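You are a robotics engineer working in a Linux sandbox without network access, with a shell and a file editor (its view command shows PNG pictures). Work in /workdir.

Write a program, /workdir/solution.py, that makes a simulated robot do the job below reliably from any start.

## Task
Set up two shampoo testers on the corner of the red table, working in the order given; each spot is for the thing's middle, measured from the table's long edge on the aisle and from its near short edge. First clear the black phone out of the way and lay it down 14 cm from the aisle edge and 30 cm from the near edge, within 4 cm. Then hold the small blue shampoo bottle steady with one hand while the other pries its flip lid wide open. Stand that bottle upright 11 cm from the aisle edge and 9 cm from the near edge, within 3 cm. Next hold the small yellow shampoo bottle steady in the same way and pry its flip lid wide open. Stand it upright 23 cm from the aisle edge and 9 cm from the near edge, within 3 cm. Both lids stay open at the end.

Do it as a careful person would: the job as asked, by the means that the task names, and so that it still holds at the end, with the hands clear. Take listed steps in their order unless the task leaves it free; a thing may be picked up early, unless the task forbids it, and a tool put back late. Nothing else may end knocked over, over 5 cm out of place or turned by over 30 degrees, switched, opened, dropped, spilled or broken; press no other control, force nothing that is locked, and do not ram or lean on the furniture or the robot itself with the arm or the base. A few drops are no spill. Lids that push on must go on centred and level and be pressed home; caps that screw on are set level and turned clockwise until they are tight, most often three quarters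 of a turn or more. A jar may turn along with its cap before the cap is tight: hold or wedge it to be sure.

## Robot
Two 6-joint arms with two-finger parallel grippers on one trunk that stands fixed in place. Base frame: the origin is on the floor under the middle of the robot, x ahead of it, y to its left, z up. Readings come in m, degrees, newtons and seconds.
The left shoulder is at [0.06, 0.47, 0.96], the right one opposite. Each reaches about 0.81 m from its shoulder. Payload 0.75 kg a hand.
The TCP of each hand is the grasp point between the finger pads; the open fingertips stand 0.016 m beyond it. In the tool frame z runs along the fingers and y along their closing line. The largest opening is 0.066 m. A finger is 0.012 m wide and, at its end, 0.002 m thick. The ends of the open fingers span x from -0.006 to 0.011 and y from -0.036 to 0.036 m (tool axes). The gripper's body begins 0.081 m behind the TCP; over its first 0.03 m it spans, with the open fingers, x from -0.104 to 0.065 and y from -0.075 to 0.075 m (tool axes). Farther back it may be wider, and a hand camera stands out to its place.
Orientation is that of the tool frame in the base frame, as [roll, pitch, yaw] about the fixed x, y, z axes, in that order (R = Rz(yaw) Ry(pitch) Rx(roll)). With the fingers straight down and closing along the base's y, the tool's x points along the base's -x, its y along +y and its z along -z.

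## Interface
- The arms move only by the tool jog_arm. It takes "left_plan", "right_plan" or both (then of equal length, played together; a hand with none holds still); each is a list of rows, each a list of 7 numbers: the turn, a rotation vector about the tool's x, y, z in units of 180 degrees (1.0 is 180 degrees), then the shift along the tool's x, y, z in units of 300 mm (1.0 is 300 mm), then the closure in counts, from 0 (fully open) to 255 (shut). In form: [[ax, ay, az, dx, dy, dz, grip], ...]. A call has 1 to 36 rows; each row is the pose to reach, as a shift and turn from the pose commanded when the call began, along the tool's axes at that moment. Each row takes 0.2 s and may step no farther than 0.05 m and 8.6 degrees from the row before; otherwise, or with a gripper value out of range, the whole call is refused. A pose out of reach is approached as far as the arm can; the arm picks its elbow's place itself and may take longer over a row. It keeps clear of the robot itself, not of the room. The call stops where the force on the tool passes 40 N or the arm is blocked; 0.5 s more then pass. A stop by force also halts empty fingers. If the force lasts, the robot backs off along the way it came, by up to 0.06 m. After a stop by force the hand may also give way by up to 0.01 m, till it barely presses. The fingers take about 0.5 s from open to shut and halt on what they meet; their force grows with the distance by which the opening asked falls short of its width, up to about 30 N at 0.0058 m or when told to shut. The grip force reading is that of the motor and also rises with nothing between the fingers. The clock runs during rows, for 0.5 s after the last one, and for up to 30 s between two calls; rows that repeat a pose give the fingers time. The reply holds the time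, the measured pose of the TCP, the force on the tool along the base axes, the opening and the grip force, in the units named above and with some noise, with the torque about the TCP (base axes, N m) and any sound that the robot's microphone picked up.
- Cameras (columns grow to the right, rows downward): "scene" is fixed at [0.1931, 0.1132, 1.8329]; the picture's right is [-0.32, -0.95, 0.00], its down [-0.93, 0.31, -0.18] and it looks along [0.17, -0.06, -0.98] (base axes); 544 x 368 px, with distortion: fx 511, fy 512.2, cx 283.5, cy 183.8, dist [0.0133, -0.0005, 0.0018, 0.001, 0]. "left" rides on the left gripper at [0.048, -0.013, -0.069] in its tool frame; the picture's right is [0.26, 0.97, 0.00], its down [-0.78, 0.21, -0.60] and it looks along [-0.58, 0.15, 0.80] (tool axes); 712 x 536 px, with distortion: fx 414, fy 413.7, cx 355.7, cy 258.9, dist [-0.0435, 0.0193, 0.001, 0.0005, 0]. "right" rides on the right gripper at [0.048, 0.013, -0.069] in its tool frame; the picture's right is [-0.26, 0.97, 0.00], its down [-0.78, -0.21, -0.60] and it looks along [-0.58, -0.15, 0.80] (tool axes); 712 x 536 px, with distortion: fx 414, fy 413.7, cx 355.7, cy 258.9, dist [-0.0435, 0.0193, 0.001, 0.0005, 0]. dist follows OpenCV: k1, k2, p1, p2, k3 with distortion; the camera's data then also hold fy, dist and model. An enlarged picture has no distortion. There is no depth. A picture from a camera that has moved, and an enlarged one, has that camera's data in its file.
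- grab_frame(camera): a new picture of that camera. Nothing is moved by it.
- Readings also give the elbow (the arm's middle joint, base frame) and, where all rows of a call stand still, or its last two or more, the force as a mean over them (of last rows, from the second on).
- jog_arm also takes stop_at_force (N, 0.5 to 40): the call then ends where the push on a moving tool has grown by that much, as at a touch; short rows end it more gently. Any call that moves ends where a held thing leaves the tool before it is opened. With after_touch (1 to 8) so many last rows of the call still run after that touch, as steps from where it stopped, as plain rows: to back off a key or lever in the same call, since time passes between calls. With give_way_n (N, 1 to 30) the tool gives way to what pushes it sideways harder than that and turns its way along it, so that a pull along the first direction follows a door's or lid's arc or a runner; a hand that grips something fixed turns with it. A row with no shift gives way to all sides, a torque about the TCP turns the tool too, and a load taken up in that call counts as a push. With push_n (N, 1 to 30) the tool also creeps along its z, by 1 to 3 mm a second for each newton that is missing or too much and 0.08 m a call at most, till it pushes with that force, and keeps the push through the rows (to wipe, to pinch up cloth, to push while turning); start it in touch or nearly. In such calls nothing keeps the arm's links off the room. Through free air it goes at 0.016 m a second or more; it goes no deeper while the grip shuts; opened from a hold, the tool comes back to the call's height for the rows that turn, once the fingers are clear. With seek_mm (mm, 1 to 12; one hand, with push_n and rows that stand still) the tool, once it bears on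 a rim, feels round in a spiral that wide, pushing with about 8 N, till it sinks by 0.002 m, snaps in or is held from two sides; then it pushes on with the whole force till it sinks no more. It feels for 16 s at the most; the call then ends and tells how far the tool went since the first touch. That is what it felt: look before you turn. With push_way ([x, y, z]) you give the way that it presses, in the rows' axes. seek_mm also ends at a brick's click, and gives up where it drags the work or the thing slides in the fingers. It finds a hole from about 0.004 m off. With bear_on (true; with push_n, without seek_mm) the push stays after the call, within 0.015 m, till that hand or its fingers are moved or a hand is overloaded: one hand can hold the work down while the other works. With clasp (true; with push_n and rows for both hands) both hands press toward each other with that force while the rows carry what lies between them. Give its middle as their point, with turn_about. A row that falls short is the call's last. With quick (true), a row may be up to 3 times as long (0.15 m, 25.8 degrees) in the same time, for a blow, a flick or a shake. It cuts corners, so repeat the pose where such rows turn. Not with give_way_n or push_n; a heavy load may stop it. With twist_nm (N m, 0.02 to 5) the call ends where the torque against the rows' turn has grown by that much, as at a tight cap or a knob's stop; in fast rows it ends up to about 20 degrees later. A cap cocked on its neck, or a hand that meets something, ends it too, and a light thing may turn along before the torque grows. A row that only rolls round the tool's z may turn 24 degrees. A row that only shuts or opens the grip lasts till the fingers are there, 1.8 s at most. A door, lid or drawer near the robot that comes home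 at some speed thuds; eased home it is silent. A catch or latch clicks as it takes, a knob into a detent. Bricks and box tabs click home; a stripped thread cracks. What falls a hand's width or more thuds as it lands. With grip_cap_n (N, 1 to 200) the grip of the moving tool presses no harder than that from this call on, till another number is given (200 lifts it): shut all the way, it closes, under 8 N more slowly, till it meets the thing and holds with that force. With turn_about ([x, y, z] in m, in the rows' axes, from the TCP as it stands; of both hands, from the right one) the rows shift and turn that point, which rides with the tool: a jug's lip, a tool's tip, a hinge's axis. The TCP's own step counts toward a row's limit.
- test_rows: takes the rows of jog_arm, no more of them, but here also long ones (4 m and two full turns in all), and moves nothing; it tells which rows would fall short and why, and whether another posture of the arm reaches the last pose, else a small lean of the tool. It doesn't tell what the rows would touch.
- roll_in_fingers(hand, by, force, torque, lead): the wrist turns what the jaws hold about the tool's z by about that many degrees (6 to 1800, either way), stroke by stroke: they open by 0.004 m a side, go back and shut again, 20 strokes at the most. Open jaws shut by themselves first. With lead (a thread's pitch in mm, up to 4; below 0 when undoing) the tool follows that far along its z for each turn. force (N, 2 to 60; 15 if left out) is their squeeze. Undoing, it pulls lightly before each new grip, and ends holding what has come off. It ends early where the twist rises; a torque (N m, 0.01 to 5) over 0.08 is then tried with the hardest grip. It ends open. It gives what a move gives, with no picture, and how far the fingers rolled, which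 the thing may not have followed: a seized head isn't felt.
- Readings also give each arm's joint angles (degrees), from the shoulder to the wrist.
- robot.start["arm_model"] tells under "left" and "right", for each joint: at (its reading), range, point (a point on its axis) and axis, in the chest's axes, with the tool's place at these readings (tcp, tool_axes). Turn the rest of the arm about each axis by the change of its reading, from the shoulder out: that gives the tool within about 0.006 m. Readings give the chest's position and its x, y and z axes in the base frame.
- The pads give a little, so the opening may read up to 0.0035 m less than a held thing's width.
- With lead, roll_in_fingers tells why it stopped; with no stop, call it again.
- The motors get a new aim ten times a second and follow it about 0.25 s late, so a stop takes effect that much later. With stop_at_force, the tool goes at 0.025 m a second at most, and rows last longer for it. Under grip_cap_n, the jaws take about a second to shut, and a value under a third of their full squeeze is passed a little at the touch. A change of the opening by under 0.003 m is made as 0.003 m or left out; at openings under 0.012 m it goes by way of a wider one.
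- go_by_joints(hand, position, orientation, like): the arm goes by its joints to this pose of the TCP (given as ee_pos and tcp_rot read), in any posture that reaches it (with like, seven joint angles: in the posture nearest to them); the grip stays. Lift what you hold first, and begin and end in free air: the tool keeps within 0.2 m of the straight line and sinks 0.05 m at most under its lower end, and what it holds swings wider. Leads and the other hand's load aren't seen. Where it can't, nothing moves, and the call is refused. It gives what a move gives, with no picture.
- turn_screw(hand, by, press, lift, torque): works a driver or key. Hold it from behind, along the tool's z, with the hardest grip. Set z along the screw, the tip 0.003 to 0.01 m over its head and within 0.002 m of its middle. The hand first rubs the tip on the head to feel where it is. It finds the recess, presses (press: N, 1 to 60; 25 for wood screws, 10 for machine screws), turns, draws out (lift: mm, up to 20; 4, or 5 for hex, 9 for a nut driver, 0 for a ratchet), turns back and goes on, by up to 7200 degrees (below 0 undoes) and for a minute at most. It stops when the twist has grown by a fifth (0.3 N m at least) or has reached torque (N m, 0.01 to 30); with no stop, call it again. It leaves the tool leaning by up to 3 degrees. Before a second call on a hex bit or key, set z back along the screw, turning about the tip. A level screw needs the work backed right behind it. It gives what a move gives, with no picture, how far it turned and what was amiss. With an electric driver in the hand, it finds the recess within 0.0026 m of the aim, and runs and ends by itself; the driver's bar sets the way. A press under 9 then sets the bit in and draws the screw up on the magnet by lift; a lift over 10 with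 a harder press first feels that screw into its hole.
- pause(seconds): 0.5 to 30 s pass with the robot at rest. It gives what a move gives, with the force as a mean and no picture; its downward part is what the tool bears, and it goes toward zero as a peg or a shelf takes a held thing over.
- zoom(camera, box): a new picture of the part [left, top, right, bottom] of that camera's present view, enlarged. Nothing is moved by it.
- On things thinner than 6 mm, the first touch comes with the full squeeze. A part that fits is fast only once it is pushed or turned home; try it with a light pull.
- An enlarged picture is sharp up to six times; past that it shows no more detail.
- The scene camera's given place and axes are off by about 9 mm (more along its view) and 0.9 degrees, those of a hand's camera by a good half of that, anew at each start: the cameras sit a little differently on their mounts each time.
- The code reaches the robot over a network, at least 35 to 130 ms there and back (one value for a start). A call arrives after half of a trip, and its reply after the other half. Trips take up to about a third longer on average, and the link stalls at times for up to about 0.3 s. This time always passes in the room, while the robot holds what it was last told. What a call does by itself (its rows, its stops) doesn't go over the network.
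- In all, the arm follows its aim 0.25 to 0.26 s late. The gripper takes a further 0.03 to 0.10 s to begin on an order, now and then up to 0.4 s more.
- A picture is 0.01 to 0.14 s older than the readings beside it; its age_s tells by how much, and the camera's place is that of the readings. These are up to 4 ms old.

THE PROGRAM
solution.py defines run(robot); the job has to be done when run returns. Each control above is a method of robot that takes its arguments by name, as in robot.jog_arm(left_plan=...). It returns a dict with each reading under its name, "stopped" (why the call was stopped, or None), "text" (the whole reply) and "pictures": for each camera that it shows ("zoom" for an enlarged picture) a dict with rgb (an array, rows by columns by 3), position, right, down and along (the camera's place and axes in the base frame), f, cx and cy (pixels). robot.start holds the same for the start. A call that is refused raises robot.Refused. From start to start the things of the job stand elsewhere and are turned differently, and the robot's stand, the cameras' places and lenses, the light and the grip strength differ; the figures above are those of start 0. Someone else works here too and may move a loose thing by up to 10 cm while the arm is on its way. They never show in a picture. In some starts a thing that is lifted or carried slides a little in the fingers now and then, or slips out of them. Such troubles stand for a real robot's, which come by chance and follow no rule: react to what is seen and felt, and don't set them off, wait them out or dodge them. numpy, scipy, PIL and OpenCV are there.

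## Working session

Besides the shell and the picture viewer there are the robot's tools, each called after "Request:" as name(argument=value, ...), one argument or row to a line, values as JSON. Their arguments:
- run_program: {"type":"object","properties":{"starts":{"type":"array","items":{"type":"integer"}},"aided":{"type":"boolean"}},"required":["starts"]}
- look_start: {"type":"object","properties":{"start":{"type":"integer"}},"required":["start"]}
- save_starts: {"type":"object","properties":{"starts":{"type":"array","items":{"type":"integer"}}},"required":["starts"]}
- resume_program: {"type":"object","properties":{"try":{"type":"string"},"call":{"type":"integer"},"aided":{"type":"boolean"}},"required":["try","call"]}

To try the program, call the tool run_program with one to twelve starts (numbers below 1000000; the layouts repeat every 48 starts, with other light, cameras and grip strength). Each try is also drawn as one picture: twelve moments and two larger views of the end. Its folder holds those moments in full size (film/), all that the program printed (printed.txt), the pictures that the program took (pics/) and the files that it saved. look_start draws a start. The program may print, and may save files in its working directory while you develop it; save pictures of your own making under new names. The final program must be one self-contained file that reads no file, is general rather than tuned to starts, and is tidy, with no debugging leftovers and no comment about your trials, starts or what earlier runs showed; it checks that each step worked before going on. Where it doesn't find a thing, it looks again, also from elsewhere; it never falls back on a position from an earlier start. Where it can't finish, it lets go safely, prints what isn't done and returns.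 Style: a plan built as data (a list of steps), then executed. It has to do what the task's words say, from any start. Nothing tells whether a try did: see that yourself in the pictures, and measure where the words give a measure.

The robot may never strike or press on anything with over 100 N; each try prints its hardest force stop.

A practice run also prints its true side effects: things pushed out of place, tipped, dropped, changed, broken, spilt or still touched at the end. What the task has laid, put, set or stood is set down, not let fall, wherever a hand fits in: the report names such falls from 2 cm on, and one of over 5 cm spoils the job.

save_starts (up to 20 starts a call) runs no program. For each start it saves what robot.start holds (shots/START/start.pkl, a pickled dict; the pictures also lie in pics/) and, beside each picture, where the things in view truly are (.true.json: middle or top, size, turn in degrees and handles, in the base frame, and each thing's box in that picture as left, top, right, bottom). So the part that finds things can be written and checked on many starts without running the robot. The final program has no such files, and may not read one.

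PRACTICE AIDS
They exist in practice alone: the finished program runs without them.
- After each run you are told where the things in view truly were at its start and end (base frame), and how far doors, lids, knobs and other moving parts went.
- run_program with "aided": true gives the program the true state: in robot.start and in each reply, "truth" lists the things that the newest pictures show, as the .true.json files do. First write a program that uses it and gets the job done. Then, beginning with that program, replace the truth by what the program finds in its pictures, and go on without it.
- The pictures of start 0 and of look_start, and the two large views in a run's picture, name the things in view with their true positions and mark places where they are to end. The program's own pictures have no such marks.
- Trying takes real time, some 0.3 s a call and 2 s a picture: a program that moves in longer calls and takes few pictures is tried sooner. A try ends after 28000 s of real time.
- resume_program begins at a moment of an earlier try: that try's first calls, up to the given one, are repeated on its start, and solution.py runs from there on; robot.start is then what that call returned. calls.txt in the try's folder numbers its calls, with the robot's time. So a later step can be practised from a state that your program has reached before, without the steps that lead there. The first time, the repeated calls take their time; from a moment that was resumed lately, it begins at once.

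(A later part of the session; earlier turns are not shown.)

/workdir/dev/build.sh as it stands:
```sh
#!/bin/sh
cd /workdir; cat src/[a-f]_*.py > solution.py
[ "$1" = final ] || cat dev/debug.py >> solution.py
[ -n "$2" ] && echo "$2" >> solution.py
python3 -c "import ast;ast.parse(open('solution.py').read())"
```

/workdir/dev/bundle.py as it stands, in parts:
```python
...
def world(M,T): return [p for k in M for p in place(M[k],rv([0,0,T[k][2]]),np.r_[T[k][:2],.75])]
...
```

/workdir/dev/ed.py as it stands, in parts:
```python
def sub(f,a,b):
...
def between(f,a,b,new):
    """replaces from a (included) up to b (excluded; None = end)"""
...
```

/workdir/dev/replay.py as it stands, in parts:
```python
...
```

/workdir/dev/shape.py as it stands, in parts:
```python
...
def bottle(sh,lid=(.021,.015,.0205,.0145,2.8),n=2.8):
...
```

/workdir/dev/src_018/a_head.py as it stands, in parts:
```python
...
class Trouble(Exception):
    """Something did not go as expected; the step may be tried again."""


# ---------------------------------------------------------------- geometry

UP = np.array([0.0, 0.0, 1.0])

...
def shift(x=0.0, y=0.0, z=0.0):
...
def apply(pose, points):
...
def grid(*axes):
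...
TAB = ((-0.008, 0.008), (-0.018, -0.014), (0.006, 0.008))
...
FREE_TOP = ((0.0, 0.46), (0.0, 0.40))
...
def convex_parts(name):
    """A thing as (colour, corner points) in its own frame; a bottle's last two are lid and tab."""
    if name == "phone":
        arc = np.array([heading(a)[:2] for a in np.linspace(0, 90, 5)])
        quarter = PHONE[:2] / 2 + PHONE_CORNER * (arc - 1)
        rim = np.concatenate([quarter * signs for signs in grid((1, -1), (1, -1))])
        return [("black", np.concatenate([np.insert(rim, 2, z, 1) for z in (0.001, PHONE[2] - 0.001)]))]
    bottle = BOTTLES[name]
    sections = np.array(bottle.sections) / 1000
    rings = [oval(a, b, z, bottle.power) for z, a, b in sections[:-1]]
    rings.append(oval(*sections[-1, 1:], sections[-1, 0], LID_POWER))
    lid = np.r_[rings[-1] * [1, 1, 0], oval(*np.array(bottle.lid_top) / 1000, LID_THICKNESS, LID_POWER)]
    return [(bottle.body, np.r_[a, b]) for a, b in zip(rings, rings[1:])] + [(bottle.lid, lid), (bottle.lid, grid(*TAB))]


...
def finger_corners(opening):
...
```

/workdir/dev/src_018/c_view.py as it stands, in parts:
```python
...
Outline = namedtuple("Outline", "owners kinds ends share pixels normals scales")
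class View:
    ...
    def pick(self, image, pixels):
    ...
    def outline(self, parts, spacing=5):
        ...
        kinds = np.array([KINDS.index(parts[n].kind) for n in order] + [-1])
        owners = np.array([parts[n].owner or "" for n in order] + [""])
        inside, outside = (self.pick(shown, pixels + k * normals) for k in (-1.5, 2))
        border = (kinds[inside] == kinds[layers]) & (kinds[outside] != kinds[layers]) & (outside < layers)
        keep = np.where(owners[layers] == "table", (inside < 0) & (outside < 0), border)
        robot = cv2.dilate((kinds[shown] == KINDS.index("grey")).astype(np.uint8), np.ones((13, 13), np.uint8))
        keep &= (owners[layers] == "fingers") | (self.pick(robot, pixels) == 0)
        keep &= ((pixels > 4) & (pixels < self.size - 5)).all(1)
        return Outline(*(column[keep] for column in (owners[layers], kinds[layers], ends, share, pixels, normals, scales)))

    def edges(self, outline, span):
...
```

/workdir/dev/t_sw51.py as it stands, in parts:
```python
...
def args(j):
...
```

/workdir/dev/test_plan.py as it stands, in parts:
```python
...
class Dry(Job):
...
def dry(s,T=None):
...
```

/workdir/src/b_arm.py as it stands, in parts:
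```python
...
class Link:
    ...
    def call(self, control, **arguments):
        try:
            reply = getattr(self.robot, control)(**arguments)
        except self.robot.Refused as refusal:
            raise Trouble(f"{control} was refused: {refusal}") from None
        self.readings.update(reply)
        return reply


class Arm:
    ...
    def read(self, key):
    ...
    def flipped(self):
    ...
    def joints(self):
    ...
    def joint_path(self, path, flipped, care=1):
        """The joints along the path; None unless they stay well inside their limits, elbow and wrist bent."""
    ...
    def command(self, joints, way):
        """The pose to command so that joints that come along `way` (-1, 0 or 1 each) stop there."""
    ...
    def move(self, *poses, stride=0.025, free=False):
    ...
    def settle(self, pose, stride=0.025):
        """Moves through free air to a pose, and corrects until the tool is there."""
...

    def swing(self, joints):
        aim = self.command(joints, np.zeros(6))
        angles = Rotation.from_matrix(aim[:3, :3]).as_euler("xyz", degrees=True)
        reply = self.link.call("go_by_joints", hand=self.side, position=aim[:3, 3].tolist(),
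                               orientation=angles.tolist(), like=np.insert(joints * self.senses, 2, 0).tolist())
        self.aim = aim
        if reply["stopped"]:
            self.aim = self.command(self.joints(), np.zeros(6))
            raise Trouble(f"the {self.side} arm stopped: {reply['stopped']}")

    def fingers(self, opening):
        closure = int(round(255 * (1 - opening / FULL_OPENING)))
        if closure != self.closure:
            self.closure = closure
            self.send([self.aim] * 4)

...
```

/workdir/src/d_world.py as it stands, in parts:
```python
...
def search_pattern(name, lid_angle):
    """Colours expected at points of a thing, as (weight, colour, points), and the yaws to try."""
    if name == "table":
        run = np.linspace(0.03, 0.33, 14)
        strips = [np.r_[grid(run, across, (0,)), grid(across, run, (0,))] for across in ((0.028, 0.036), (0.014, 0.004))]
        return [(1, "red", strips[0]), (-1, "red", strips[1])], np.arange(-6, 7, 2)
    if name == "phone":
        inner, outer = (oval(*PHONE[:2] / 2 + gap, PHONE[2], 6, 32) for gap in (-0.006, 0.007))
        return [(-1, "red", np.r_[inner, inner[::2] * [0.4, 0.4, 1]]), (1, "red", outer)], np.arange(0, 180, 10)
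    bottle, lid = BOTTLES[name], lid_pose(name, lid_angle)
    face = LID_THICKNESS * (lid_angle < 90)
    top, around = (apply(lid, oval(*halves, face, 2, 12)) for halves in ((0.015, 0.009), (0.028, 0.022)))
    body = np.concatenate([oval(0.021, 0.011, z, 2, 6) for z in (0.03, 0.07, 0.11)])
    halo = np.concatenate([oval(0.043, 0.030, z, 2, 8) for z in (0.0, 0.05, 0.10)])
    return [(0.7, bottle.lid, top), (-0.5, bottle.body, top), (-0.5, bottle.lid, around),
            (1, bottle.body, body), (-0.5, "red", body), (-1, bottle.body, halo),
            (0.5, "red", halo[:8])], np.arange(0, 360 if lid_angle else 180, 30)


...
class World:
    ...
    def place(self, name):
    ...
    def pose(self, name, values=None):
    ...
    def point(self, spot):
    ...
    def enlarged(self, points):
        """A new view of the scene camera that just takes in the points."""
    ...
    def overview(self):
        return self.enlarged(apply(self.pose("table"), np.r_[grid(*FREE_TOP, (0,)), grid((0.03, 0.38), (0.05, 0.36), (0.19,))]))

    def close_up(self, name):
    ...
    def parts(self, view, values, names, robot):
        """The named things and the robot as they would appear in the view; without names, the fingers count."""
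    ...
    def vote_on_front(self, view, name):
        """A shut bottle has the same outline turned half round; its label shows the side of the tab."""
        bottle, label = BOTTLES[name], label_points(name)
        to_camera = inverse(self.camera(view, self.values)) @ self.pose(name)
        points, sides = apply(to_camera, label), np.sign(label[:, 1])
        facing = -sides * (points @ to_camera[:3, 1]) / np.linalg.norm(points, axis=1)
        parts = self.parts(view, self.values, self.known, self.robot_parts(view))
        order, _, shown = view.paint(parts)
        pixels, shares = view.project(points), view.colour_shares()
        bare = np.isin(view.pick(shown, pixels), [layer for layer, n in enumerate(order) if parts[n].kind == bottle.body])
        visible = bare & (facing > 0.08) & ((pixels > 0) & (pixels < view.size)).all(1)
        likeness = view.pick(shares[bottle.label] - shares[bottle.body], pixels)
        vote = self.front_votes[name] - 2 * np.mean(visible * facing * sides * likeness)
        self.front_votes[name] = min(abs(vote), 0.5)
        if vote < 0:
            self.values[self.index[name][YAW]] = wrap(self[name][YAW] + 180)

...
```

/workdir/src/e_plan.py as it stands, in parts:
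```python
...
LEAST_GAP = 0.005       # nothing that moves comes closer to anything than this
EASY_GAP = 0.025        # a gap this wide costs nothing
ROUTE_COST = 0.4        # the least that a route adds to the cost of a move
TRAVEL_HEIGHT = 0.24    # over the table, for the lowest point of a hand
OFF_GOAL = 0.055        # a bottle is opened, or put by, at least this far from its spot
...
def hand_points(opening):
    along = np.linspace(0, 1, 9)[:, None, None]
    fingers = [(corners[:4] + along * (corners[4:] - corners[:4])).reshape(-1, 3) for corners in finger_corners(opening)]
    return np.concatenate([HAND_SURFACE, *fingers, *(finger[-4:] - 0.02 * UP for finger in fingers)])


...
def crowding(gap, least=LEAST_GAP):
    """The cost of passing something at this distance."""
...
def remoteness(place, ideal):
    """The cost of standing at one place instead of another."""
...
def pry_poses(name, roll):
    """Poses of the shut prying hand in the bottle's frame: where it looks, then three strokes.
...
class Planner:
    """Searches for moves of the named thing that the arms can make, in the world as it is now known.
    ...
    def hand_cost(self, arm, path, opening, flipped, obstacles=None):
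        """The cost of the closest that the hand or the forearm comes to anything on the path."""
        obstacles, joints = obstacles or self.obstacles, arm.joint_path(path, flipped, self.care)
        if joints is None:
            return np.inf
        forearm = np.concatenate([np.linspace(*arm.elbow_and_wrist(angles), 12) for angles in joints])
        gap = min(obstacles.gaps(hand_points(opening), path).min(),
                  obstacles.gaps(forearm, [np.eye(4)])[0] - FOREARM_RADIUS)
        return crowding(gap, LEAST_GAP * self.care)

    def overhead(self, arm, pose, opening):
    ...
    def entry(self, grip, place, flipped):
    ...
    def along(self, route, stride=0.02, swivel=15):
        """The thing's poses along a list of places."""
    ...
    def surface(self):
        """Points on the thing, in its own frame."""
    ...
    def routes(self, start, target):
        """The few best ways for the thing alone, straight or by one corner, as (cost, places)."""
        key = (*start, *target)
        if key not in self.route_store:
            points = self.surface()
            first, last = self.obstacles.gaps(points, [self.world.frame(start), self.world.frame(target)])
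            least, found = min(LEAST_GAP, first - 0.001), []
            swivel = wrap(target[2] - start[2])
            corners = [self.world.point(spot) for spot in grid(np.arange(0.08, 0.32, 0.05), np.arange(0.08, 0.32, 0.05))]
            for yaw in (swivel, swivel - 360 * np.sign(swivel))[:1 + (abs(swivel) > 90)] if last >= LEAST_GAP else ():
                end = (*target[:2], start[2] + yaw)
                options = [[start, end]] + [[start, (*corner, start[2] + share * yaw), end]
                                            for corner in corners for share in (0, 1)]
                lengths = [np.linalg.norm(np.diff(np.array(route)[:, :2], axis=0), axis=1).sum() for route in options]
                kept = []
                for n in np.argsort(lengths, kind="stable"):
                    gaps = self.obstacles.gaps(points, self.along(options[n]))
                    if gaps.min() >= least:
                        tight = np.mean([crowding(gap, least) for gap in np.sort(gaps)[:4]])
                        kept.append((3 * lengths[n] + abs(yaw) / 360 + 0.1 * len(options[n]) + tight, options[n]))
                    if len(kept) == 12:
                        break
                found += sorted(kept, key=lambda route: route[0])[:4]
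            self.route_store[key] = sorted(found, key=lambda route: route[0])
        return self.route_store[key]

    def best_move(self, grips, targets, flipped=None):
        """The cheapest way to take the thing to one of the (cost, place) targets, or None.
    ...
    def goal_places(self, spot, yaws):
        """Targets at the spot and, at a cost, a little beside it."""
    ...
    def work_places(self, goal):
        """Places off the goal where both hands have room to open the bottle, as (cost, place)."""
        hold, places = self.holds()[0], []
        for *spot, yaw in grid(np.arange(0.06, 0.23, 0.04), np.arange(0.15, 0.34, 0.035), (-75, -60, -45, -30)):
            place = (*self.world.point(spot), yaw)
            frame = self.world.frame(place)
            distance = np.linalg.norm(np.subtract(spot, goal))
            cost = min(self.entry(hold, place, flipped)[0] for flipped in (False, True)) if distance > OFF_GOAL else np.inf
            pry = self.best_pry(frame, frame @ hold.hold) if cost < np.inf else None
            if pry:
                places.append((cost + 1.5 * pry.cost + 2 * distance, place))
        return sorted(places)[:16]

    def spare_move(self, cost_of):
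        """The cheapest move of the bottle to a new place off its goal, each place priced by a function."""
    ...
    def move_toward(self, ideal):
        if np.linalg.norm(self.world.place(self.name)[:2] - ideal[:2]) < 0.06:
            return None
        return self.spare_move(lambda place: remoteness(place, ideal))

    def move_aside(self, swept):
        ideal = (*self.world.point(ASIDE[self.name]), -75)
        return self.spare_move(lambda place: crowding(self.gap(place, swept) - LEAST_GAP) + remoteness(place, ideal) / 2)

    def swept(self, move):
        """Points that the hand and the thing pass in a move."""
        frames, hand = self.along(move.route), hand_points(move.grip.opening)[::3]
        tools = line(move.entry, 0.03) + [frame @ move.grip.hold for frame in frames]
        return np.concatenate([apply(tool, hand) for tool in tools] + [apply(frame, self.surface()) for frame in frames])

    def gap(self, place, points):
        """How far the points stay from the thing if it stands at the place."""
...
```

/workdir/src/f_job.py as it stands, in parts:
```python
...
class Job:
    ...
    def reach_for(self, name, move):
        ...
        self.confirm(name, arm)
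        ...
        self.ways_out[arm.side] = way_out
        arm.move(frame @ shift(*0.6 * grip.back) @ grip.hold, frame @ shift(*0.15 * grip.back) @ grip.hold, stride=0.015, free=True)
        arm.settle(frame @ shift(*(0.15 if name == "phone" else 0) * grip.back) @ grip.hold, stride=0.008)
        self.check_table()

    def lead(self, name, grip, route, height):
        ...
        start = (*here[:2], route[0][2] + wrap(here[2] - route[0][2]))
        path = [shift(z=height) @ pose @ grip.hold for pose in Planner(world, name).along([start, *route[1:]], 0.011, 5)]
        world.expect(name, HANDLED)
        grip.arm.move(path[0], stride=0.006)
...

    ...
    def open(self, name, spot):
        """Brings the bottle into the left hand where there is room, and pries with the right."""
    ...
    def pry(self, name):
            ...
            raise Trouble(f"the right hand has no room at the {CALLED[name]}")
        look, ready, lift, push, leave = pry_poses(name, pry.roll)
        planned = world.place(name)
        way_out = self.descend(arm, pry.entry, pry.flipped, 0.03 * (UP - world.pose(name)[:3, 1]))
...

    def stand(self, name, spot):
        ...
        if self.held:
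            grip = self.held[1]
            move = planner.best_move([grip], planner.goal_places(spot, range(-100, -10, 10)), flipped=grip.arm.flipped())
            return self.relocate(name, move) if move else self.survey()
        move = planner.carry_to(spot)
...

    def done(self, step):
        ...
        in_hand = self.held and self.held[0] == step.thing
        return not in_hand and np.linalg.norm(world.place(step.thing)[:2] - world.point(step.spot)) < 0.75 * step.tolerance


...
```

```bash
cd /workdir; cat dev/debug.py; cat dev/test_plan.py; cat dev/scan.py; cat dev/ed.py; ls dev; ls runs | tail -20
```

```text
# ================================================================ development logging
import pickle, sys, traceback
np.set_printoptions(precision=1, suppress=True, linewidth=200)
LOG = []
STATE = {"n": 0, "truth": {}}
def log(*a):
    LOG.append(f"[{STATE['n']}] " + " ".join(str(x) for x in a))
    open("log.txt", "w").write("\n".join(LOG) + "\n")
def _truth(T):
    for t in T or []:
        n = t["name"]
        if n == "shampoo bottle": STATE["truth"]["blue" if t["size"][2] > .175 else "yellow"] = t
        elif n == "black phone": STATE["truth"]["phone"] = t
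        elif n.startswith("red table"): STATE["truth"]["table"] = t
        elif n.endswith("lid"): STATE["truth"][n.split()[0] + " lid"] = t
_call = Link.call
def call(self, control, **k):
    STATE["n"] += 1
    o = _call(self, control, **k)
    _truth(o.get("truth"))
    if o.get("stopped") or "out of reach" in o["text"] or "sound" in o["text"].lower():
        log("  REPLY", control, [x for x in o["text"].split("\n") if not x.startswith(("left", "right_", "right joints", "chest", "clock"))])
    if control in ("grab_frame", "zoom"): STATE["pic"] = o["pictures"]["zoom" if control == "zoom" else k["camera"]]
    if control == "jog_arm" and VERBOSE:
        s = "left" if "left_plan" in k else "right"; r = self.readings
        log("    jog", s, len(k[s + "_plan"]), r[s + "_ee_pos"], r[s + "_contact_force"], r[s + "_grip_width"])
    return o
Link.call = call
VERBOSE = False
_View = View.__init__
def vinit(self, camera, picture):
    _View(self, camera, picture); self.raw = picture; self.n = STATE["n"]
View.__init__ = vinit
def errs(w):
    T, out = STATE["truth"], ""
    c = np.array(T["table"]["top"][:2]) - [.29, .17] if "table" in T else None
    for n in THINGS:
        if n not in w.known: continue
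        p = (inverse(w.pose("table")) @ w.pose(n) @ shift(z=0 if n == "phone" else neck_height(n) / 2))[:2, 3]
        out += f" {n[0]}({p[0]*1000:.0f},{p[1]*1000:.0f},{wrap(w[n][2]):.0f}" + (f",L{w[n][LID]:.0f}" if w[n][LID] else "") + ")"
        if c is not None and n in T:
            e = (p - (np.array(T[n]["centre"][:2]) - c)) * 1000; a = w[n][2] - w["table"][2] - T[n]["yaw"]
            out += f"e[{e[0]:.0f},{e[1]:.0f},{wrap(2 * a) / 2 if n == 'phone' else wrap(a):.0f}" + (f",t{T[n]['tilt']}" if T[n]["tilt"] else "") + (f",l{T[n+' lid']['now']:.0f}" if T.get(n + " lid", {}).get("now", 0) > 1 else "") + "]"
    return out
_learn = World.learn
def learn(self, view, *a, **k):
    before = dict(values=self.values.copy(), covariance=self.covariance.copy(), known=list(self.known), votes=dict(self.front_votes))
    pickle.dump(dict(pic=view.raw, camera=view.camera, before=before, truth=dict(STATE["truth"]), closure={s: a.closure for s, a in self.arms.items()},
                     readings={k: v for k, v in self.link.readings.items() if k not in ("pictures", "truth", "text")}), open(f"v{view.n:03d}_{view.camera}.pkl", "wb"))
    was = self.arms[view.camera].pose() if view.camera in self.arms else None
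    found = _learn(self, view, *a, **k)
    corr = "" if was is None else "corr %s" % ((self.arms[view.camera].pose() - was)[:3, 3] * 1000)
    im = (255 * (view.raw["rgb"][:, :, ::-1] / 255.) ** .7).astype(np.uint8).copy()
    o = view.outline(self.parts(view, self.values, self.known, self.robot_parts(view)))
    for u in o.pixels: cv2.circle(im, tuple(np.round(u * 8).astype(int)), 7, (0, 255, 0), -1, cv2.LINE_AA, 3)
    cv2.imwrite(f"v{view.n:03d}_{view.camera}.jpg", im)
    log("  look", view.camera, " ".join(f"{n[0]}{v:.2f}" if v is not None else f"{n[0]}-" for n, v in found.items()), errs(self), "tab", "%.2f %.2f" % tuple(self.front_votes[n] for n in BOTTLES), corr)
    return found
World.learn = learn
_mount = World.learn_mount
def learn_mount(self, views):
    ok = _mount(self, views); log("  mount", views[0].camera, ok, self[views[0].camera + " camera"][:3] * 1000); return ok
World.learn_mount = learn_mount
_lid = World.read_lid
def read_lid(self, v, name):
    _lid(self, v, name)
    true = STATE["truth"].get(name + " lid", {}).get("now", 0)
    if abs(self[name][LID] - true) > 10: cv2.imwrite(f"lid{v.n:03d}_{v.camera}.jpg", v.raw["rgb"][:, :, ::-1])
    if self[name][LID] or true > 1: log("  lid", name, self[name][LID], true)
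World.read_lid = read_lid
def _wrap(cls, name, say):
    f = getattr(cls, name)
    def g(self, *a, **k):
        if name not in ("confirm", "check_table"): log(name, say(self, *a), "t", self.world.link.readings["clock"])
        try: return f(self, *a, **k)
        except Trouble as t:
            log("TROUBLE in", name, t); raise
    setattr(cls, name, g)
def desc(self, name, m):
    W = self.world; z = (W.frame(m.route[0]) @ m.grip.hold)[:3, 2]; c = W["table"][:2]
    return f"{name} {m.grip.arm.side}{'F' if m.flipped else ''} az{np.degrees(np.arctan2(z[1], z[0])):.0f} p{np.degrees(np.arcsin(-z[2])):.0f} o{m.grip.opening*1000:.0f} " + ">".join(f"({(p[0]-c[0])*100:.0f},{(p[1]-c[1])*100:.0f},{p[2]:.0f})" for p in m.route) + f" c{m.cost:.1f}"
for _n in ("slide", "open", "stand", "pry", "make_room", "find"): _wrap(Job, _n, lambda s, *a: a[0])
for _n in ("carry", "reach_for"): _wrap(Job, _n, desc)
for _n in ("confirm",): _wrap(Job, _n, lambda s, *a: a[0])
_wrap(Job, "check_table", lambda s: "")
_wrap(Job, "survey", lambda s: "")
_wrap(Job, "check_hold", lambda s: (s.held[1].arm.read("grip_width"), s.held[1].arm.read("grasp_force")))
_follow = Arm.follow
LAG = []
def follow(self, path, free=False):
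    a = self.joints(); trim = self.trim.copy()
    _follow(self, path, free)
    LAG.append(dict(side=self.side, free=free, start=a, path=np.array([self.joints_for(p, self.flipped()) for p in path]), end=self.joints(), trim=trim, n=STATE["n"], closure=self.closure))
    pickle.dump(LAG, open("lag.pkl", "wb"))
Arm.follow = follow
_run = run
def run(robot):
    _truth(robot.start.get("truth")); pickle.dump(dict(robot.start), open("start.pkl", "wb"))
    try: _run(robot)
    except Exception: log(traceback.format_exc()); raise
import sys,pickle,time,json,glob; sys.path.insert(0,'/workdir/dev')
from shape import start_truth
exec(''.join(open(f).read() for f in sorted(glob.glob('/workdir/src/[a-f]_*.py'))))
np.set_printoptions(precision=2,suppress=True,linewidth=170)
class R: pass
def desc(W,name,m):
    T=W.frame(m.route[0])@m.grip.hold; z=T[:3,2]; c=W['table'][:2]
    return f"{name[0]}:{m.grip.arm.side[0]}{'F' if m.flipped else ''} p{np.degrees(np.arcsin(-z[2])):.0f} o{m.grip.opening*1000:.0f} n{len(m.route)-2} ->{(m.route[-1][0]-c[0])*100:.0f},{(m.route[-1][1]-c[1])*100:.0f},{wrap(m.route[-1][2]):.0f} c{m.cost:.1f}"
class Dry(Job):
    log=''
    def survey(s): s.held=None
    def reach_for(s,name,m): s.log+=' | '+desc(s.world,name,m)
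    def lead(s,name,grip,route,h): s.world.expect(name,RESTING,route[-1])
    def carry(s,name,m): s.log+=' | '+desc(s.world,name,m); s.held=name,m.grip; s.world.expect(name,RESTING,wrap(m.route[-1])); m.grip.arm.flipped=lambda: m.flipped
    def pry(s,name):
        p=Planner(s.world,name).best_pry(s.world.pose(name),s.world.pose(name)@s.held[1].hold); s.log+=f" PRY {p.roll}{'F' if p.flipped else ''} {p.cost:.1f}" if p else ' NOPRY'; s.world.values[s.world.index[name][LID]]=150
def dry(s,T=None):
    r=R(); r.start=pickle.load(open(f'/workdir/shots/{s}/start.pkl','rb')); J=Dry(r); W=J.world; T=T or start_truth(s); t=time.time()
    for n in('table',*THINGS): W.expect(n,RESTING,T[n]); W.known.append(n)
    for k in range(14):
        step=next((x for x in PLAN if not J.done(x)),None)
        if step is None: break
        try: getattr(J,step.action)(step.thing,step.spot)
        except Trouble as e: J.log+=f' !!! {e}'; break
    return f"{s} {time.time()-t:.0f}s{J.log}"+(' UNFINISHED' if step else '')
if __name__=='__main__':
    for s in eval(sys.argv[1]): print(dry(s),flush=True)
import sys,re,glob
for f in sorted(glob.glob(f'/workdir/runs/{sys.argv[1]}_start*/log.txt'),key=lambda f:int(f.split('start')[-1].split('/')[0])):
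    L=open(f).read().split('\n'); out=[]; last=None
    for l in L:
        n=l.split(']')[0][1:]
        if ' look ' in l:
            bad=[]
            for m in re.finditer(r'(\w)\(([^)]*)\)e\[([^\]]*)\]',l):
                e=m[3].split(','); t=[int(float(x[1:])) for x in e[3:] if x[0]=='t']
                if max(abs(float(e[0])),abs(float(e[1])))>4 or abs(float(e[2]))>5 or (t and t[0]>2): bad.append(m[1]+'['+m[3]+']')
            key=[b[0] for b in bad]
            if bad and key!=last: out.append(n+':'+''.join(bad))
            last=key
        elif 'TROUBLE' in l and not re.search('TROUBLE in (reach_for|confirm|carry|check_table|pry) ',l): out.append(n+':!'+l.split('TROUBLE in ')[1][:48])
        elif 'REPLY' in l: out.append(n+':'+l.split('REPLY')[1][:150])
        elif 'check_hold' in l:
            w=float(l.split('(')[1].split(',')[0])
            if not .0325<w<.0375: out.append(n+f':w{w}')
        elif 'CORRECTED' in l or 'make_room' in l or 'Traceback' in l: out.append(l[:90])
    print(f.split('start')[-1].split('/')[0],' | '.join(out))
def sub(f,a,b):
    f='/workdir/'+f; s=open(f).read(); assert s.count(a)==1,(f,a,s.count(a)); open(f,'w').write(s.replace(a,b))
def between(f,a,b,new):
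    """replaces from a (included) up to b (excluded; None = end)"""
    f='/workdir/'+f; s=open(f).read(); assert s.count(a)==1,(f,a,s.count(a)); i=s.index(a); j=len(s) if b is None else s.index(b,i); open(f,'w').write(s[:i]+new+s[j:])
arm.py
base0.py
build.sh
bundle.py
camerr.py
camerr2.py
camposes.pkl
col.py
debug.py
ed.py
errfit.py
fbundle.py
fing
fingavg.py
kin.py
lay.py
m0.png
m1.png
m2.png
m2.py
m3.png
m3.py
mm.py
model0.py
mont.py
poses.pkl
replay.py
scan.py
shape.pkl
shape.py
show.py
src_018
summ.py
sysid.py
sysid2.py
t1.py
t2.py
t_14.py
t_bend.py
t_comp.py
t_far.py
t_fing.py
t_fing2.py
t_fing3.py
t_lid.py
t_one.py
t_pat.py
t_pat2.py
t_press.py
t_pry21.py
t_rand.py
t_sight.py
t_sw51.py
t_swing.py
t_votes.py
t_votes2.py
test_plan.py
test_search.py
tex.pkl
tex.py
v.png
vis.py
x_press.py
019_start39
019_start40
019_start42
019_start43
019_start44
019_start45
019_start47
020_start20
020_start21
020_start44
020_start45
020_start47
020_start48
020_start49
020_start50
020_start51
020_start57
020_start66
020_start8
021_start51
```

```bash
cd /workdir; cat dev/t_bend.py | head -40; grep -n -B6 -A12 "TROUBLE\|REPLY" runs/020_start57/log.txt | cut -c1-260 | head -80
```

```text
from replay import *
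import re
rows=[]
for d in sorted(glob.glob('/workdir/runs/0[12][890]_start*')):
    if not os.path.exists(d+'/lag.pkl'): continue
    F={}
    for l in open(d+'/log.txt'):
        m=re.match(r'\[(\d+)\]\s+jog \w+ \d+ \[.*?\] \[(.*?)\]',l)
        if m: F[int(m[1])]=np.linalg.norm(eval('['+m[2]+']'))
    J,W,v,T=load(sorted(glob.glob(d+'/v*.pkl'))[0])
    for e in pickle.load(open(d+'/lag.pkl','rb')):
        if e['n'] in F: rows.append((e['end'][2]-J.arms[e['side']].crook,F[e['n']],e['closure']==255))
rows=np.array(rows)
for a,b in itertools.pairwise([0,10,15,20,25,30,35,40,50,60,80,180]):
    r=rows[(rows[:,0]>=a)&(rows[:,0]<b)]
    if len(r): print(a,b,len(r),np.percentile(r[:,1],[50,90,100]).round(1))
107-[102]     jog left 4 [0.5855, 0.0989, 0.8688] [-14.8, 12.3, -4.3] 0.0659
108-[103]     jog left 4 [0.5858, 0.0983, 0.8677] [-4.7, 4.1, -4.2] 0.0659
109-[104]   look scene t0.83 p0.85 b0.77 y-  p(296,147,81)e[-0,0,-0] b(89,109,-68,L150)e[1,0,0,l150] y(348,260,177)e[-0,2,-1] tab 0.50 0.50 
110-[105]     jog left 4 [0.5852, 0.0981, 0.8684] [-15.3, 11.4, -1.1] 0.0359
111-[105] check_hold (0.0359, 32.9) t 173.5
112-[106]     jog left 7 [0.5856, 0.0972, 0.8828] [17.6, -13.7, 2.1] 0.0359
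113:[107]   REPLY jog_arm ['stops so far: 1, the hardest at 40 N', 'stopped in row 4 (left hand): the force on the tool passed its limit at 40 N (the readings are from after the stop); the commanded pose is now the measured one']
114-[107]     jog left 26 [0.5755, 0.1015, 0.8747] [-7.1, 5.1, 0.8] 0.0359
115:[107] TROUBLE in carry the left arm stopped: stopped in row 4 (left hand): the force on the tool passed its limit at 40 N (the readings are from after the stop); the commanded pose is now the measured one
116:[107] TROUBLE in open the left arm stopped: stopped in row 4 (left hand): the force on the tool passed its limit at 40 N (the readings are from after the stop); the commanded pose is now the measured one
117-[107] survey  t 176.9
118-[108]     jog left 5 [0.5762, 0.1015, 0.8683] [-27.6, 21.7, -4.4] 0.0359
119-[109]     jog left 4 [0.5779, 0.1009, 0.8722] [-27.0, 20.1, -1.4] 0.0456
120-[110]     jog left 4 [0.578, 0.101, 0.8719] [4.3, -3.4, 2.8] 0.0655
121-[111]     jog left 9 [0.5504, 0.0982, 0.9517] [15.8, -13.2, 5.4] 0.0655
122-[112]     jog left 6 [0.5109, 0.1287, 0.9994] [8.4, -7.8, 4.5] 0.0655
123-[114]   look scene t0.83 p0.83 b0.78 y0.60  p(296,147,81)e[-0,0,0] b(89,109,-68,L150)e[1,-0,0,l150] y(337,263,-176)e[0,-0,0] tab 0.50 0.50 
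124-[115]   look scene t0.78 p0.83 b- y0.76  p(296,147,81)e[-0,0,-0] b(89,109,-68,L150)e[1,-0,0,l150] y(337,263,-177)e[0,0,-0] tab 0.50 0.50 
125-[116]   lid blue 150.0 150.0
126-[116]   look scene t0.54 p- b0.70 y-  p(296,147,81)e[-0,0,-0] b(89,110,-68,L150)e[1,1,0,l150] y(337,263,-177)e[0,0,-0] tab 0.50 0.50 
127-[117]   look scene t- p0.87 b- y0.68  p(296,147,81)e[-0,0,-0] b(88,110,-68,L150)e[0,1,0,l150] y(337,263,-177)e[0,0,-0] tab 0.50 0.50 
128-[117] open yellow t 188.0
```

```bash
cd /workdir; grep -n -B6 -A8 "TROUBLE\|REPLY" runs/020_start51/log.txt | cut -c1-330 | head -60; cat dev/t_swing.py
```

```text
83-[82] check_hold (0.036, 32.6) t 115.5
84-[83]     jog left 5 [0.3042, 0.0784, 0.8956] [0.8, -3.4, -4.4] 0.036
85-[84]     jog left 8 [0.3461, 0.077, 0.8964] [0.3, -2.9, -7.5] 0.035
86-[84] check_hold (0.035, 33.0) t 119.3
87-[85]     jog left 8 [0.3475, 0.0743, 0.8959] [-0.1, 1.5, 7.0] 0.035
88-[85] pry blue t 121.7
89:[86] TROUBLE in pry go_by_joints was refused: it found no way there; nothing moved
90:[86] TROUBLE in open go_by_joints was refused: it found no way there; nothing moved
91-[86] survey  t 121.7
92-[87]     jog left 7 [0.3498, 0.0692, 0.8955] [0.8, -0.2, 6.0] 0.0347
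93-[88]     jog left 4 [0.3499, 0.0692, 0.8956] [-1.4, 0.2, 0.0] 0.0445
94-[89]     jog left 4 [0.3499, 0.0692, 0.8956] [-1.4, 0.9, 0.3] 0.0656
95-[90]     jog left 8 [0.289, 0.1326, 0.912] [1.1, 0.9, 0.7] 0.0656
96-[91]     jog left 7 [0.288, 0.134, 1.0422] [-1.0, 4.0, -2.8] 0.0656
97-[93]   look scene t0.85 p0.86 b0.69 y0.77  p(298,145,78)e[0,-0,-0] b(89,183,-39)e[-0,1,-0] y(167,283,17)e[1,2,-1] tab 0.50 0.50 
98-[94]   look scene t0.74 p0.86 b- y-  p(299,145,78)e[1,0,-0] b(89,183,-39)e[-0,1,-0] y(167,283,17)e[1,2,-1] tab 0.50 0.50 
from test_plan import *
def measure(arm,a,b):
    P=np.array([arm.true_pose(a+(b-a)*t)[:3,3] for t in np.linspace(0,1,25)]); u=P[-1]-P[0]
    t=np.clip((P-P[0])@u/(u@u+1e-9),0,1)
    return np.linalg.norm(P-P[0]-t[:,None]*u,axis=1).max(), min(P[0,2],P[-1,2])-P[:,2].min()
OUT=[]
def note(J,arm,pose,fl,what):
    a,b=arm.joints_for(PARKING[arm.side],False),arm.joints_for(pose,fl)
    between=[arm.true_pose(a+(b-a)*t) for t in np.linspace(0,1,16)]
    gap=Planner(J.world).obstacles.gaps(hand_points(FULL_OPENING),between).min()
    d,s=measure(arm,a,b); OUT.append(f"{what}{'F' if fl else ''}:d{d*100:.0f},s{s*100:.0f},g{gap*100:.0f}")
_c,_r,_p=Dry.carry,Dry.reach_for,Dry.pry
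def carry(s,n,m):
    if m.entry: note(s,m.grip.arm,m.entry[0],m.flipped,m.grip.arm.side[0]+'in')
    _c(s,n,m); e=Planner(s.world,n).entry(m.grip,m.route[-1],m.flipped)[1]; note(s,m.grip.arm,e[0],m.flipped,m.grip.arm.side[0]+'out')
def reach(s,n,m): note(s,m.grip.arm,m.entry[0],m.flipped,'press'); _r(s,n,m)
def pry(s,n):
    p=Planner(s.world,n).best_pry(s.world.pose(n),s.world.pose(n)@s.held[1].hold); note(s,s.arms['right'],p.entry[0],p.flipped,f'PRY{p.roll}'); _p(s,n)
Dry.carry,Dry.reach_for,Dry.pry=carry,reach,pry
for s in eval(sys.argv[1]): OUT.clear(); dry(s); print(s,' '.join(OUT),flush=True)
```

```bash
cd /workdir; cp -r src dev/src_020
cat > /tmp/e1.py <<'EOF'
import sys; sys.path.insert(0,'dev')
from ed import *
sub('src/a_head.py','''    """Something did not go as expected; the step may be tried again."""
''','''    """Something did not go as expected; the step may be tried again."""


class Refusal(Trouble):
    """The robot would not make a move."""
''')
sub('src/b_arm.py','''            raise Trouble(f"{control} was refused: {refusal}") from None''','''            raise Refusal(f"{control} was refused: {refusal}") from None''')
between('src/b_arm.py','    def swing(self, joints):','    def fingers(','''    def turn_joints(self, joints):
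        aim = self.command(joints, np.zeros(6))
        angles = Rotation.from_matrix(aim[:3, :3]).as_euler("xyz", degrees=True)
        reply = self.link.call("go_by_joints", hand=self.side, position=aim[:3, 3].tolist(),
                               orientation=angles.tolist(), like=np.insert(joints * self.senses, 2, 0).tolist())
        self.aim = aim
        if reply["stopped"]:
            self.aim = self.command(self.joints(), np.zeros(6))
            raise Trouble(f"the {self.side} arm stopped: {reply['stopped']}")

    def swing(self, joints):
        """Goes by the joints, in two halves if the robot finds no way in one go."""
        try:
            self.turn_joints(joints)
        except Refusal:
            self.turn_joints(max(np.linspace(self.joints(), joints, 11)[4:7], key=lambda angles: abs(angles[4])))
            self.turn_joints(joints)

''')
EOF
python3 /tmp/e1.py
cat > dev/t_stretch.py <<'EOF'
from test_plan import *
B=[]
_c,_r=Dry.carry,Dry.reach_for
def bend(s,n,m):
    arm=m.grip.arm; path=[p@m.grip.hold for p in Planner(s.world,n).along(m.route)]
    j=arm.joint_path(path,m.flipped); b=j[:,2].min()-arm.crook; B.append(f"{n[0]}{arm.side[0]}{b:.0f}")
def carry(s,n,m): bend(s,n,m); _c(s,n,m)
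def reach(s,n,m): bend(s,n,m); _r(s,n,m)
Dry.carry,Dry.reach_for=carry,reach
for s in eval(sys.argv[1]): B.clear(); o=dry(s); print(o,'#',' '.join(B),flush=True)
EOF
cd dev; export OMP_NUM_THREADS=1; (python3 t_stretch.py "range(0,48,2)" > /tmp/st0a.txt &  python3 t_stretch.py "range(1,48,2)" > /tmp/st0b.txt; wait); cat /tmp/st0[ab].txt | sort -n | sed 's/ |.*#/ #/'
```

```text
0 19s # pr34 bl107 bl88 yl73 yl104 yl104
1 18s # pr31 bl119 bl105 yl73 yl137 yl130
2 29s # pr28 bl37 bl78 bl76 yl70 yl115 yl107
3 14s # pr31 bl94 bl121 bl108 yl99 yl130
4 17s # pr30 bl116 bl96 yl71 yl114 yl114
5 22s # pr46 bl122 bl98 yl58 yl114 yl114
6 21s # pr31 bl116 bl97 yl45 yl135 yl123
7 17s # pr34 bl109 bl87 yl37 yl104 yl104
8 21s # pr30 bl108 bl95 yl85 yl114 yl114
9 21s # pr32 bl96 bl95 yl18 yl114 yl114
10 15s # pr30 bl110 bl95 yl91 yl113
11 14s # pr31 bl118 bl105 yl61 yl137 yl130
12 23s # pr25 br79 bl101 bl85 yl65 yl107
13 22s # pr26 bl107 bl85 yl48 yl107 yl107
14 25s # pl38 pr36 bl112 bl97 yl77 yl135 yl123
15 33s # pr25 bl64 bl106 bl86 yl40 yl112 yl109
16 20s # pr30 bl116 bl97 yl106 yl114 yl114
17 19s # pr34 bl105 bl88 yl37 yl104 yl104
18 14s # pr40 bl124 bl105 yl90 yl137 yl130
19 21s # pr30 bl122 bl96 yl91 yl114 yl114
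20 19s # pr31 bl106 bl104 yl53 yl137 yl130
21 18s # pr34 bl103 bl96 yl87 yl123
22 29s # pr49 bl107 bl85 yl31 yl106 yl106
23 36s # br73 pr28 bl98 bl76 yl46 yl110 yl100
24 17s # pr34 bl102 bl87 yl86 yl104
25 21s # pr30 bl116 bl96 yl87 yl114 yl114
26 19s # pr30 bl122 bl96 yl58 yl114 yl114
27 21s # pr30 bl104 bl95 yl84 yl114 yl114
28 15s # pr38 bl124 bl108 yl77 yl137 yl130
29 27s # pr25 bl55 bl107 bl87 yl98 yl107 yl107
30 19s # pr30 bl122 bl98 yl63 yl114 yl114
31 21s # pr30 bl108 bl95 yl86 yl114 yl114
32 25s # pr30 bl65 bl118 bl99 yl78 yl114 yl114
33 18s # pr30 bl122 bl98 yl60 yl114 yl114
34 20s # pr30 bl104 bl97 yl54 yl114 yl114
35 17s # pr31 br59 bl118 bl105 yl94 yl130
36 22s # pr35 bl75 bl110 bl109 yl55 yl137 yl130
37 20s # pr38 bl89 bl110 bl108 yl65 yl137 yl130
38 18s # pr34 bl117 bl97 yl54 yl135 yl123
39 20s # pr32 bl115 bl98 yl68 yl114 yl114
40 20s # pr34 bl109 bl87 yl44 yl104 yl104
41 22s # pr30 br66 bl97 bl96 yl100 yl113
42 28s # pr40 br53 bl118 bl105 yl75 yl137 yl130
43 13s # pr35 bl116 bl96 yl82 yl114
44 26s # pr42 bl106 bl85 yl81 yl107 yl107
45 30s # pr30 bl78 bl110 bl96 yl86 yl114 yl114
46 22s # pr34 bl102 bl87 yl92 yl97 yl104
47 22s # pr32 bl116 bl96 yl56 yl114 yl114
```

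```bash
cd /workdir; cat > /tmp/e2.py <<'EOF'
import sys; sys.path.insert(0,'dev')
from ed import *
sub('src/e_plan.py','''ROUTE_COST = 0.4 ''','''EASY_BEND = 25          # with the elbow straighter than this, the joints' friction reads as a large force
ROUTE_COST = 0.4 ''')
sub('src/e_plan.py','''        """The cost of the closest that the hand or the forearm comes to anything on the path."""''','''        """The cost of the closest that the hand or the forearm comes to anything, and of the farthest reach."""''')
sub('src/e_plan.py','''        return crowding(gap, LEAST_GAP * self.care)
''','''        return crowding(gap, LEAST_GAP * self.care) + max(0, EASY_BEND + arm.crook - joints[:, 2].min()) / 10
''')
EOF
python3 /tmp/e2.py; cd dev; export OMP_NUM_THREADS=1; grep -h "^9 \|^12 \|^15 \|^29 " /tmp/st0?.txt; (python3 t_stretch.py "[9,12,57]" > /tmp/a.txt &  python3 t_stretch.py "[15,29,22]" > /tmp/b.txt; wait); cat /tmp/a.txt /tmp/b.txt
```

```text
12 23s | p:r p78 o24 n0 ->30,14,-131 c0.5 | b:r p15 o54 n0 ->10,22,-75 c1.0 | b:l p15 o66 n0 ->10,18,-75 c0.5 PRY -90 0.0 | b:l p15 o66 n0 ->9,11,-80 c0.4 | y:lF p15 o66 n0 ->14,26,-75 c1.8 PRY -90 0.0 | y:lF p15 o66 n0 ->9,23,-80 c0.4 # pr25 br79 bl101 bl85 yl65 yl107
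9 21s | p:r p66 o24 n0 ->30,14,81 c0.9 | b:l p20 o66 n0 ->14,18,-75 c0.6 PRY -90 0.2 | b:l p20 o66 n0 ->9,11,-80 c0.5 | y:l p70 o66 n0 ->14,29,-75 c1.4 | y:l p15 o66 n0 ->14,26,-75 c0.4 PRY -90 0.0 | y:l p15 o66 n0 ->9,23,-80 c0.4 # pr32 bl96 bl95 yl18 yl114 yl114
15 33s | p:r p78 o24 n1 ->30,14,176 c0.9 | b:l p15 o66 n0 ->6,22,-75 c1.5 | b:l p15 o66 n0 ->6,18,-75 c0.5 PRY -90 0.0 | b:l p15 o66 n0 ->8,11,-80 c3.2 | y:l p90 o66 n0 ->14,29,-75 c1.0 | y:l p15 o66 n0 ->14,29,-75 c0.4 PRY -90 0.0 | y:l p15 o66 n0 ->9,23,-80 c0.5 # pr25 bl64 bl106 bl86 yl40 yl112 yl109
29 27s | p:r p78 o24 n0 ->30,14,-26 c0.5 | b:l p82 o66 n0 ->6,18,-60 c0.5 | b:lF p15 o66 n0 ->6,18,-60 c0.4 PRY -90 0.0 | b:lF p15 o66 n0 ->9,11,-60 c0.4 | y:l p40 o66 n0 ->14,26,-75 c0.4 | y:l p15 o66 n0 ->14,26,-75 c0.3 PRY -90 0.0 | y:l p15 o66 n0 ->9,23,-80 c0.4 # pr25 bl55 bl107 bl87 yl98 yl107 yl107
9 21s | p:r p66 o24 n0 ->30,14,81 c0.9 | b:l p20 o66 n0 ->14,18,-75 c0.6 PRY -90 0.2 | b:l p20 o66 n0 ->9,11,-80 c0.5 | y:lF p25 o66 n0 ->14,29,-75 c2.1 | y:l p15 o66 n0 ->14,26,-75 c0.4 PRY -90 0.0 | y:l p15 o66 n0 ->9,23,-80 c0.4 # pr32 bl96 bl95 yl41 yl114 yl114
12 24s | p:r p78 o24 n0 ->30,14,-131 c0.5 | b:r p15 o54 n0 ->10,22,-75 c1.0 | b:l p15 o66 n0 ->10,18,-75 c0.5 PRY -90 0.0 | b:l p15 o66 n0 ->9,11,-80 c0.4 | y:lF p15 o66 n0 ->14,26,-75 c1.8 PRY -90 0.0 | y:lF p15 o66 n0 ->9,23,-80 c0.4 # pr27 br79 bl101 bl85 yl65 yl107
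57 22s | p:r p66 o24 n0 ->30,14,81 c0.9 | b:l p20 o66 n0 ->14,18,-75 c0.6 PRY -90 0.2 | b:l p20 o66 n0 ->9,11,-80 c0.5 | y:lF p25 o66 n0 ->14,29,-75 c2.1 | y:l p15 o66 n0 ->14,26,-75 c0.4 PRY -90 0.0 | y:l p15 o66 n0 ->9,23,-80 c0.4 # pr32 bl96 bl95 yl41 yl114 yl114
15 34s | p:r p78 o24 n1 ->30,14,176 c0.9 | b:l p15 o66 n0 ->6,22,-75 c1.5 | b:l p15 o66 n0 ->6,18,-75 c0.5 PRY -90 0.0 | b:l p15 o66 n0 ->8,11,-80 c3.2 | y:l p82 o66 n0 ->14,29,-75 c1.1 | y:l p15 o66 n0 ->14,29,-75 c0.4 PRY -90 0.0 | y:l p15 o66 n0 ->9,23,-80 c0.5 # pr27 bl64 bl106 bl86 yl50 yl112 yl109
29 28s | p:r p78 o24 n0 ->30,14,-26 c0.5 | b:l p82 o66 n0 ->6,18,-60 c0.5 | b:lF p15 o66 n0 ->6,18,-60 c0.4 PRY -90 0.0 | b:lF p15 o66 n0 ->9,11,-60 c0.4 | y:l p40 o66 n0 ->14,26,-75 c0.4 | y:l p15 o66 n0 ->14,26,-75 c0.3 PRY -90 0.0 | y:l p15 o66 n0 ->9,23,-80 c0.4 # pr27 bl55 bl107 bl87 yl98 yl107 yl107
22 32s | p:r p66 o24 n0 ->30,14,70 c1.2 | b:l p15 o66 n0 ->10,22,-75 c0.6 PRY -90 0.0 | b:l p15 o66 n0 ->9,11,-80 c0.5 | y:l p70 o66 n0 ->10,32,-75 c1.5 | y:lF p15 o66 n0 ->10,29,-60 c0.5 PRY -90 0.0 | y:lF p15 o66 n0 ->9,23,-60 c0.4 # pr49 bl107 bl85 yl31 yl123 yl113
```

```bash
cd /workdir; dev/build.sh final; python3 -m pyflakes solution.py 2>&1 | head; awk 'length>120{print FILENAME": "FNR": "length}' src/*.py; python3 - <<'EOF'
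import ast,re,collections
s=open('/workdir/solution.py').read(); t=ast.parse(s)
words=collections.Counter(re.findall(r'[A-Za-z_]\w*',s))
names=set()
for n in ast.walk(t):
    if isinstance(n,(ast.FunctionDef,ast.ClassDef)): names.add(n.name)
    elif isinstance(n,ast.Name) and isinstance(n.ctx,ast.Store): names.add(n.id)
    elif isinstance(n,ast.Attribute) and isinstance(n.ctx,ast.Store): names.add(n.attr)
    elif isinstance(n,ast.arg): names.add(n.arg)
print([n for n in names if words[n]<2])
# unused locals
for f in ast.walk(t):
    if isinstance(f,ast.FunctionDef):
        st={n.id for n in ast.walk(f) if isinstance(n,ast.Name) and isinstance(n.ctx,ast.Store)}|{a.arg for a in f.args.args}
        ld={n.id for n in ast.walk(f) if isinstance(n,ast.Name) and isinstance(n.ctx,ast.Load)}
        u=st-ld-{'_','self'}
        if u: print(f.name,u)
EOF
wc solution.py
```

```text
python3.13: No module named pyflakes
src/a_head.py: 182: 121
src/c_view.py: 95: 123
src/d_world.py: 39: 121
src/d_world.py: 115: 128
src/d_world.py: 249: 122
src/e_plan.py: 28: 121
src/e_plan.py: 188: 121
src/e_plan.py: 280: 123
src/e_plan.py: 302: 121
src/e_plan.py: 308: 121
src/f_job.py: 172: 132
src/f_job.py: 181: 121
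src/f_job.py: 300: 121
src/f_job.py: 312: 123
['__getitem__']
pry {'look'}
 1495  8773 75264 solution.py
```

```bash
cd /workdir; cat > /tmp/e3.py <<'EOF'
import sys; sys.path.insert(0,'dev')
from ed import *
sub('src/a_head.py','''    return [(bottle.body, np.r_[a, b]) for a, b in zip(rings, rings[1:])] + [(bottle.lid, lid), (bottle.lid, grid(*TAB))]
''','''    body = [(bottle.body, np.r_[a, b]) for a, b in itertools.pairwise(rings)]
    return body + [(bottle.lid, lid), (bottle.lid, grid(*TAB))]
''')
sub('src/c_view.py','''        return Outline(*(column[keep] for column in (owners[layers], kinds[layers], ends, share, pixels, normals, scales)))
''','''        columns = owners[layers], kinds[layers], ends, share, pixels, normals, scales
        return Outline(*(column[keep] for column in columns))
''')
sub('src/d_world.py','''        strips = [np.r_[grid(run, across, (0,)), grid(across, run, (0,))] for across in ((0.028, 0.036), (0.014, 0.004))]
        return [(1, "red", strips[0]), (-1, "red", strips[1])], np.arange(-6, 7, 2)
''','''        top, trim = (np.r_[grid(run, across, (0,)), grid(across, run, (0,))]
                     for across in ((0.028, 0.036), (0.014, 0.004)))
        return [(1, "red", top), (-1, "red", trim)], np.arange(-6, 7, 2)
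''')
sub('src/d_world.py','''        return self.enlarged(apply(self.pose("table"), np.r_[grid(*FREE_TOP, (0,)), grid((0.03, 0.38), (0.05, 0.36), (0.19,))]))
''','''        points = np.r_[grid(*FREE_TOP, (0,)), grid((0.03, 0.38), (0.05, 0.36), (0.19,))]
        return self.enlarged(apply(self.pose("table"), points))
''')
sub('src/d_world.py','''        bare = np.isin(view.pick(shown, pixels), [layer for layer, n in enumerate(order) if parts[n].kind == bottle.body])
''','''        body_layers = [layer for layer, n in enumerate(order) if parts[n].kind == bottle.body]
        bare = np.isin(view.pick(shown, pixels), body_layers)
''')
sub('src/e_plan.py','''    fingers = [(corners[:4] + along * (corners[4:] - corners[:4])).reshape(-1, 3) for corners in finger_corners(opening)]
''','''    fingers = [(corners[:4] + along * (corners[4:] - corners[:4])).reshape(-1, 3)
               for corners in finger_corners(opening)]
''')
sub('src/e_plan.py','''            corners = [self.world.point(spot) for spot in grid(np.arange(0.08, 0.32, 0.05), np.arange(0.08, 0.32, 0.05))]
''','''            corners = [self.world.point(spot) for spot in grid(*[np.arange(0.08, 0.32, 0.05)] * 2)]
''')
sub('src/e_plan.py','''            distance = np.linalg.norm(np.subtract(spot, goal))
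            cost = min(self.entry(hold, place, flipped)[0] for flipped in (False, True)) if distance > OFF_GOAL else np.inf
''','''            distance = np.linalg.norm(np.subtract(spot, goal))
            if distance <= OFF_GOAL:
                continue
            cost = min(self.entry(hold, place, flipped)[0] for flipped in (False, True))
''')
sub('src/e_plan.py','''        return self.spare_move(lambda place: crowding(self.gap(place, swept) - LEAST_GAP) + remoteness(place, ideal) / 2)
''','''        return self.spare_move(
            lambda place: crowding(self.gap(place, swept) - LEAST_GAP) + remoteness(place, ideal) / 2)
''')
sub('src/e_plan.py','''        return np.concatenate([apply(tool, hand) for tool in tools] + [apply(frame, self.surface()) for frame in frames])
''','''        thing = self.surface()
        return np.concatenate([apply(tool, hand) for tool in tools] + [apply(frame, thing) for frame in frames])
''')
sub('src/f_job.py','''        arm.move(frame @ shift(*0.6 * grip.back) @ grip.hold, frame @ shift(*0.15 * grip.back) @ grip.hold, stride=0.015, free=True)
        arm.settle(frame @ shift(*(0.15 if name == "phone" else 0) * grip.back) @ grip.hold, stride=0.008)
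''','''        nearer, close, there = (frame @ shift(*share * grip.back) @ grip.hold for share in (0.6, 0.15, 0))
        arm.move(nearer, close, stride=0.015, free=True)
        arm.settle(close if name == "phone" else there, stride=0.008)
''')
sub('src/f_job.py','''        path = [shift(z=height) @ pose @ grip.hold for pose in Planner(world, name).along([start, *route[1:]], 0.011, 5)]
''','''        poses = Planner(world, name).along([start, *route[1:]], 0.011, 5)
        path = [shift(z=height) @ pose @ grip.hold for pose in poses]
''')
sub('src/f_job.py','''            grip = self.held[1]
            move = planner.best_move([grip], planner.goal_places(spot, range(-100, -10, 10)), flipped=grip.arm.flipped())
''','''            grip, places = self.held[1], planner.goal_places(spot, range(-100, -10, 10))
            move = planner.best_move([grip], places, flipped=grip.arm.flipped())
''')
sub('src/f_job.py','''        return not in_hand and np.linalg.norm(world.place(step.thing)[:2] - world.point(step.spot)) < 0.75 * step.tolerance
''','''        distance = np.linalg.norm(world.place(step.thing)[:2] - world.point(step.spot))
        return not in_hand and distance < 0.75 * step.tolerance
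''')
sub('src/f_job.py','''        look, ready, lift, push, leave = pry_poses(name, pry.roll)
''','''        _, ready, lift, push, leave = pry_poses(name, pry.roll)
''')
EOF
python3 /tmp/e3.py; awk 'length>120{print FILENAME": "FNR": "length}' src/*.py; dev/build.sh dev "VERBOSE=True"; cd dev; OMP_NUM_THREADS=1 python3 t_stretch.py "[9,23]"
```

```text
9 22s | p:r p66 o24 n0 ->30,14,81 c0.9 | b:l p20 o66 n0 ->14,18,-75 c0.6 PRY -90 0.2 | b:l p20 o66 n0 ->9,11,-80 c0.5 | y:lF p25 o66 n0 ->14,29,-75 c2.1 | y:l p15 o66 n0 ->14,26,-75 c0.4 PRY -90 0.0 | y:l p15 o66 n0 ->9,23,-80 c0.4 # pr32 bl96 bl95 yl41 yl114 yl114
23 37s | b:r p15 o66 n0 ->11,28,-90 c1.3 | p:r p66 o24 n0 ->30,14,177 c1.1 | b:l p15 o66 n0 ->10,22,-75 c0.6 PRY -90 0.0 | b:l p15 o66 n0 ->9,11,-80 c0.5 | y:l p70 o66 n0 ->6,32,-75 c1.3 | y:l p15 o66 n0 ->10,29,-75 c0.5 PRY -90 0.0 | y:l p15 o66 n0 ->9,23,-80 c0.4 # br73 pr28 bl98 bl76 yl46 yl110 yl100
```

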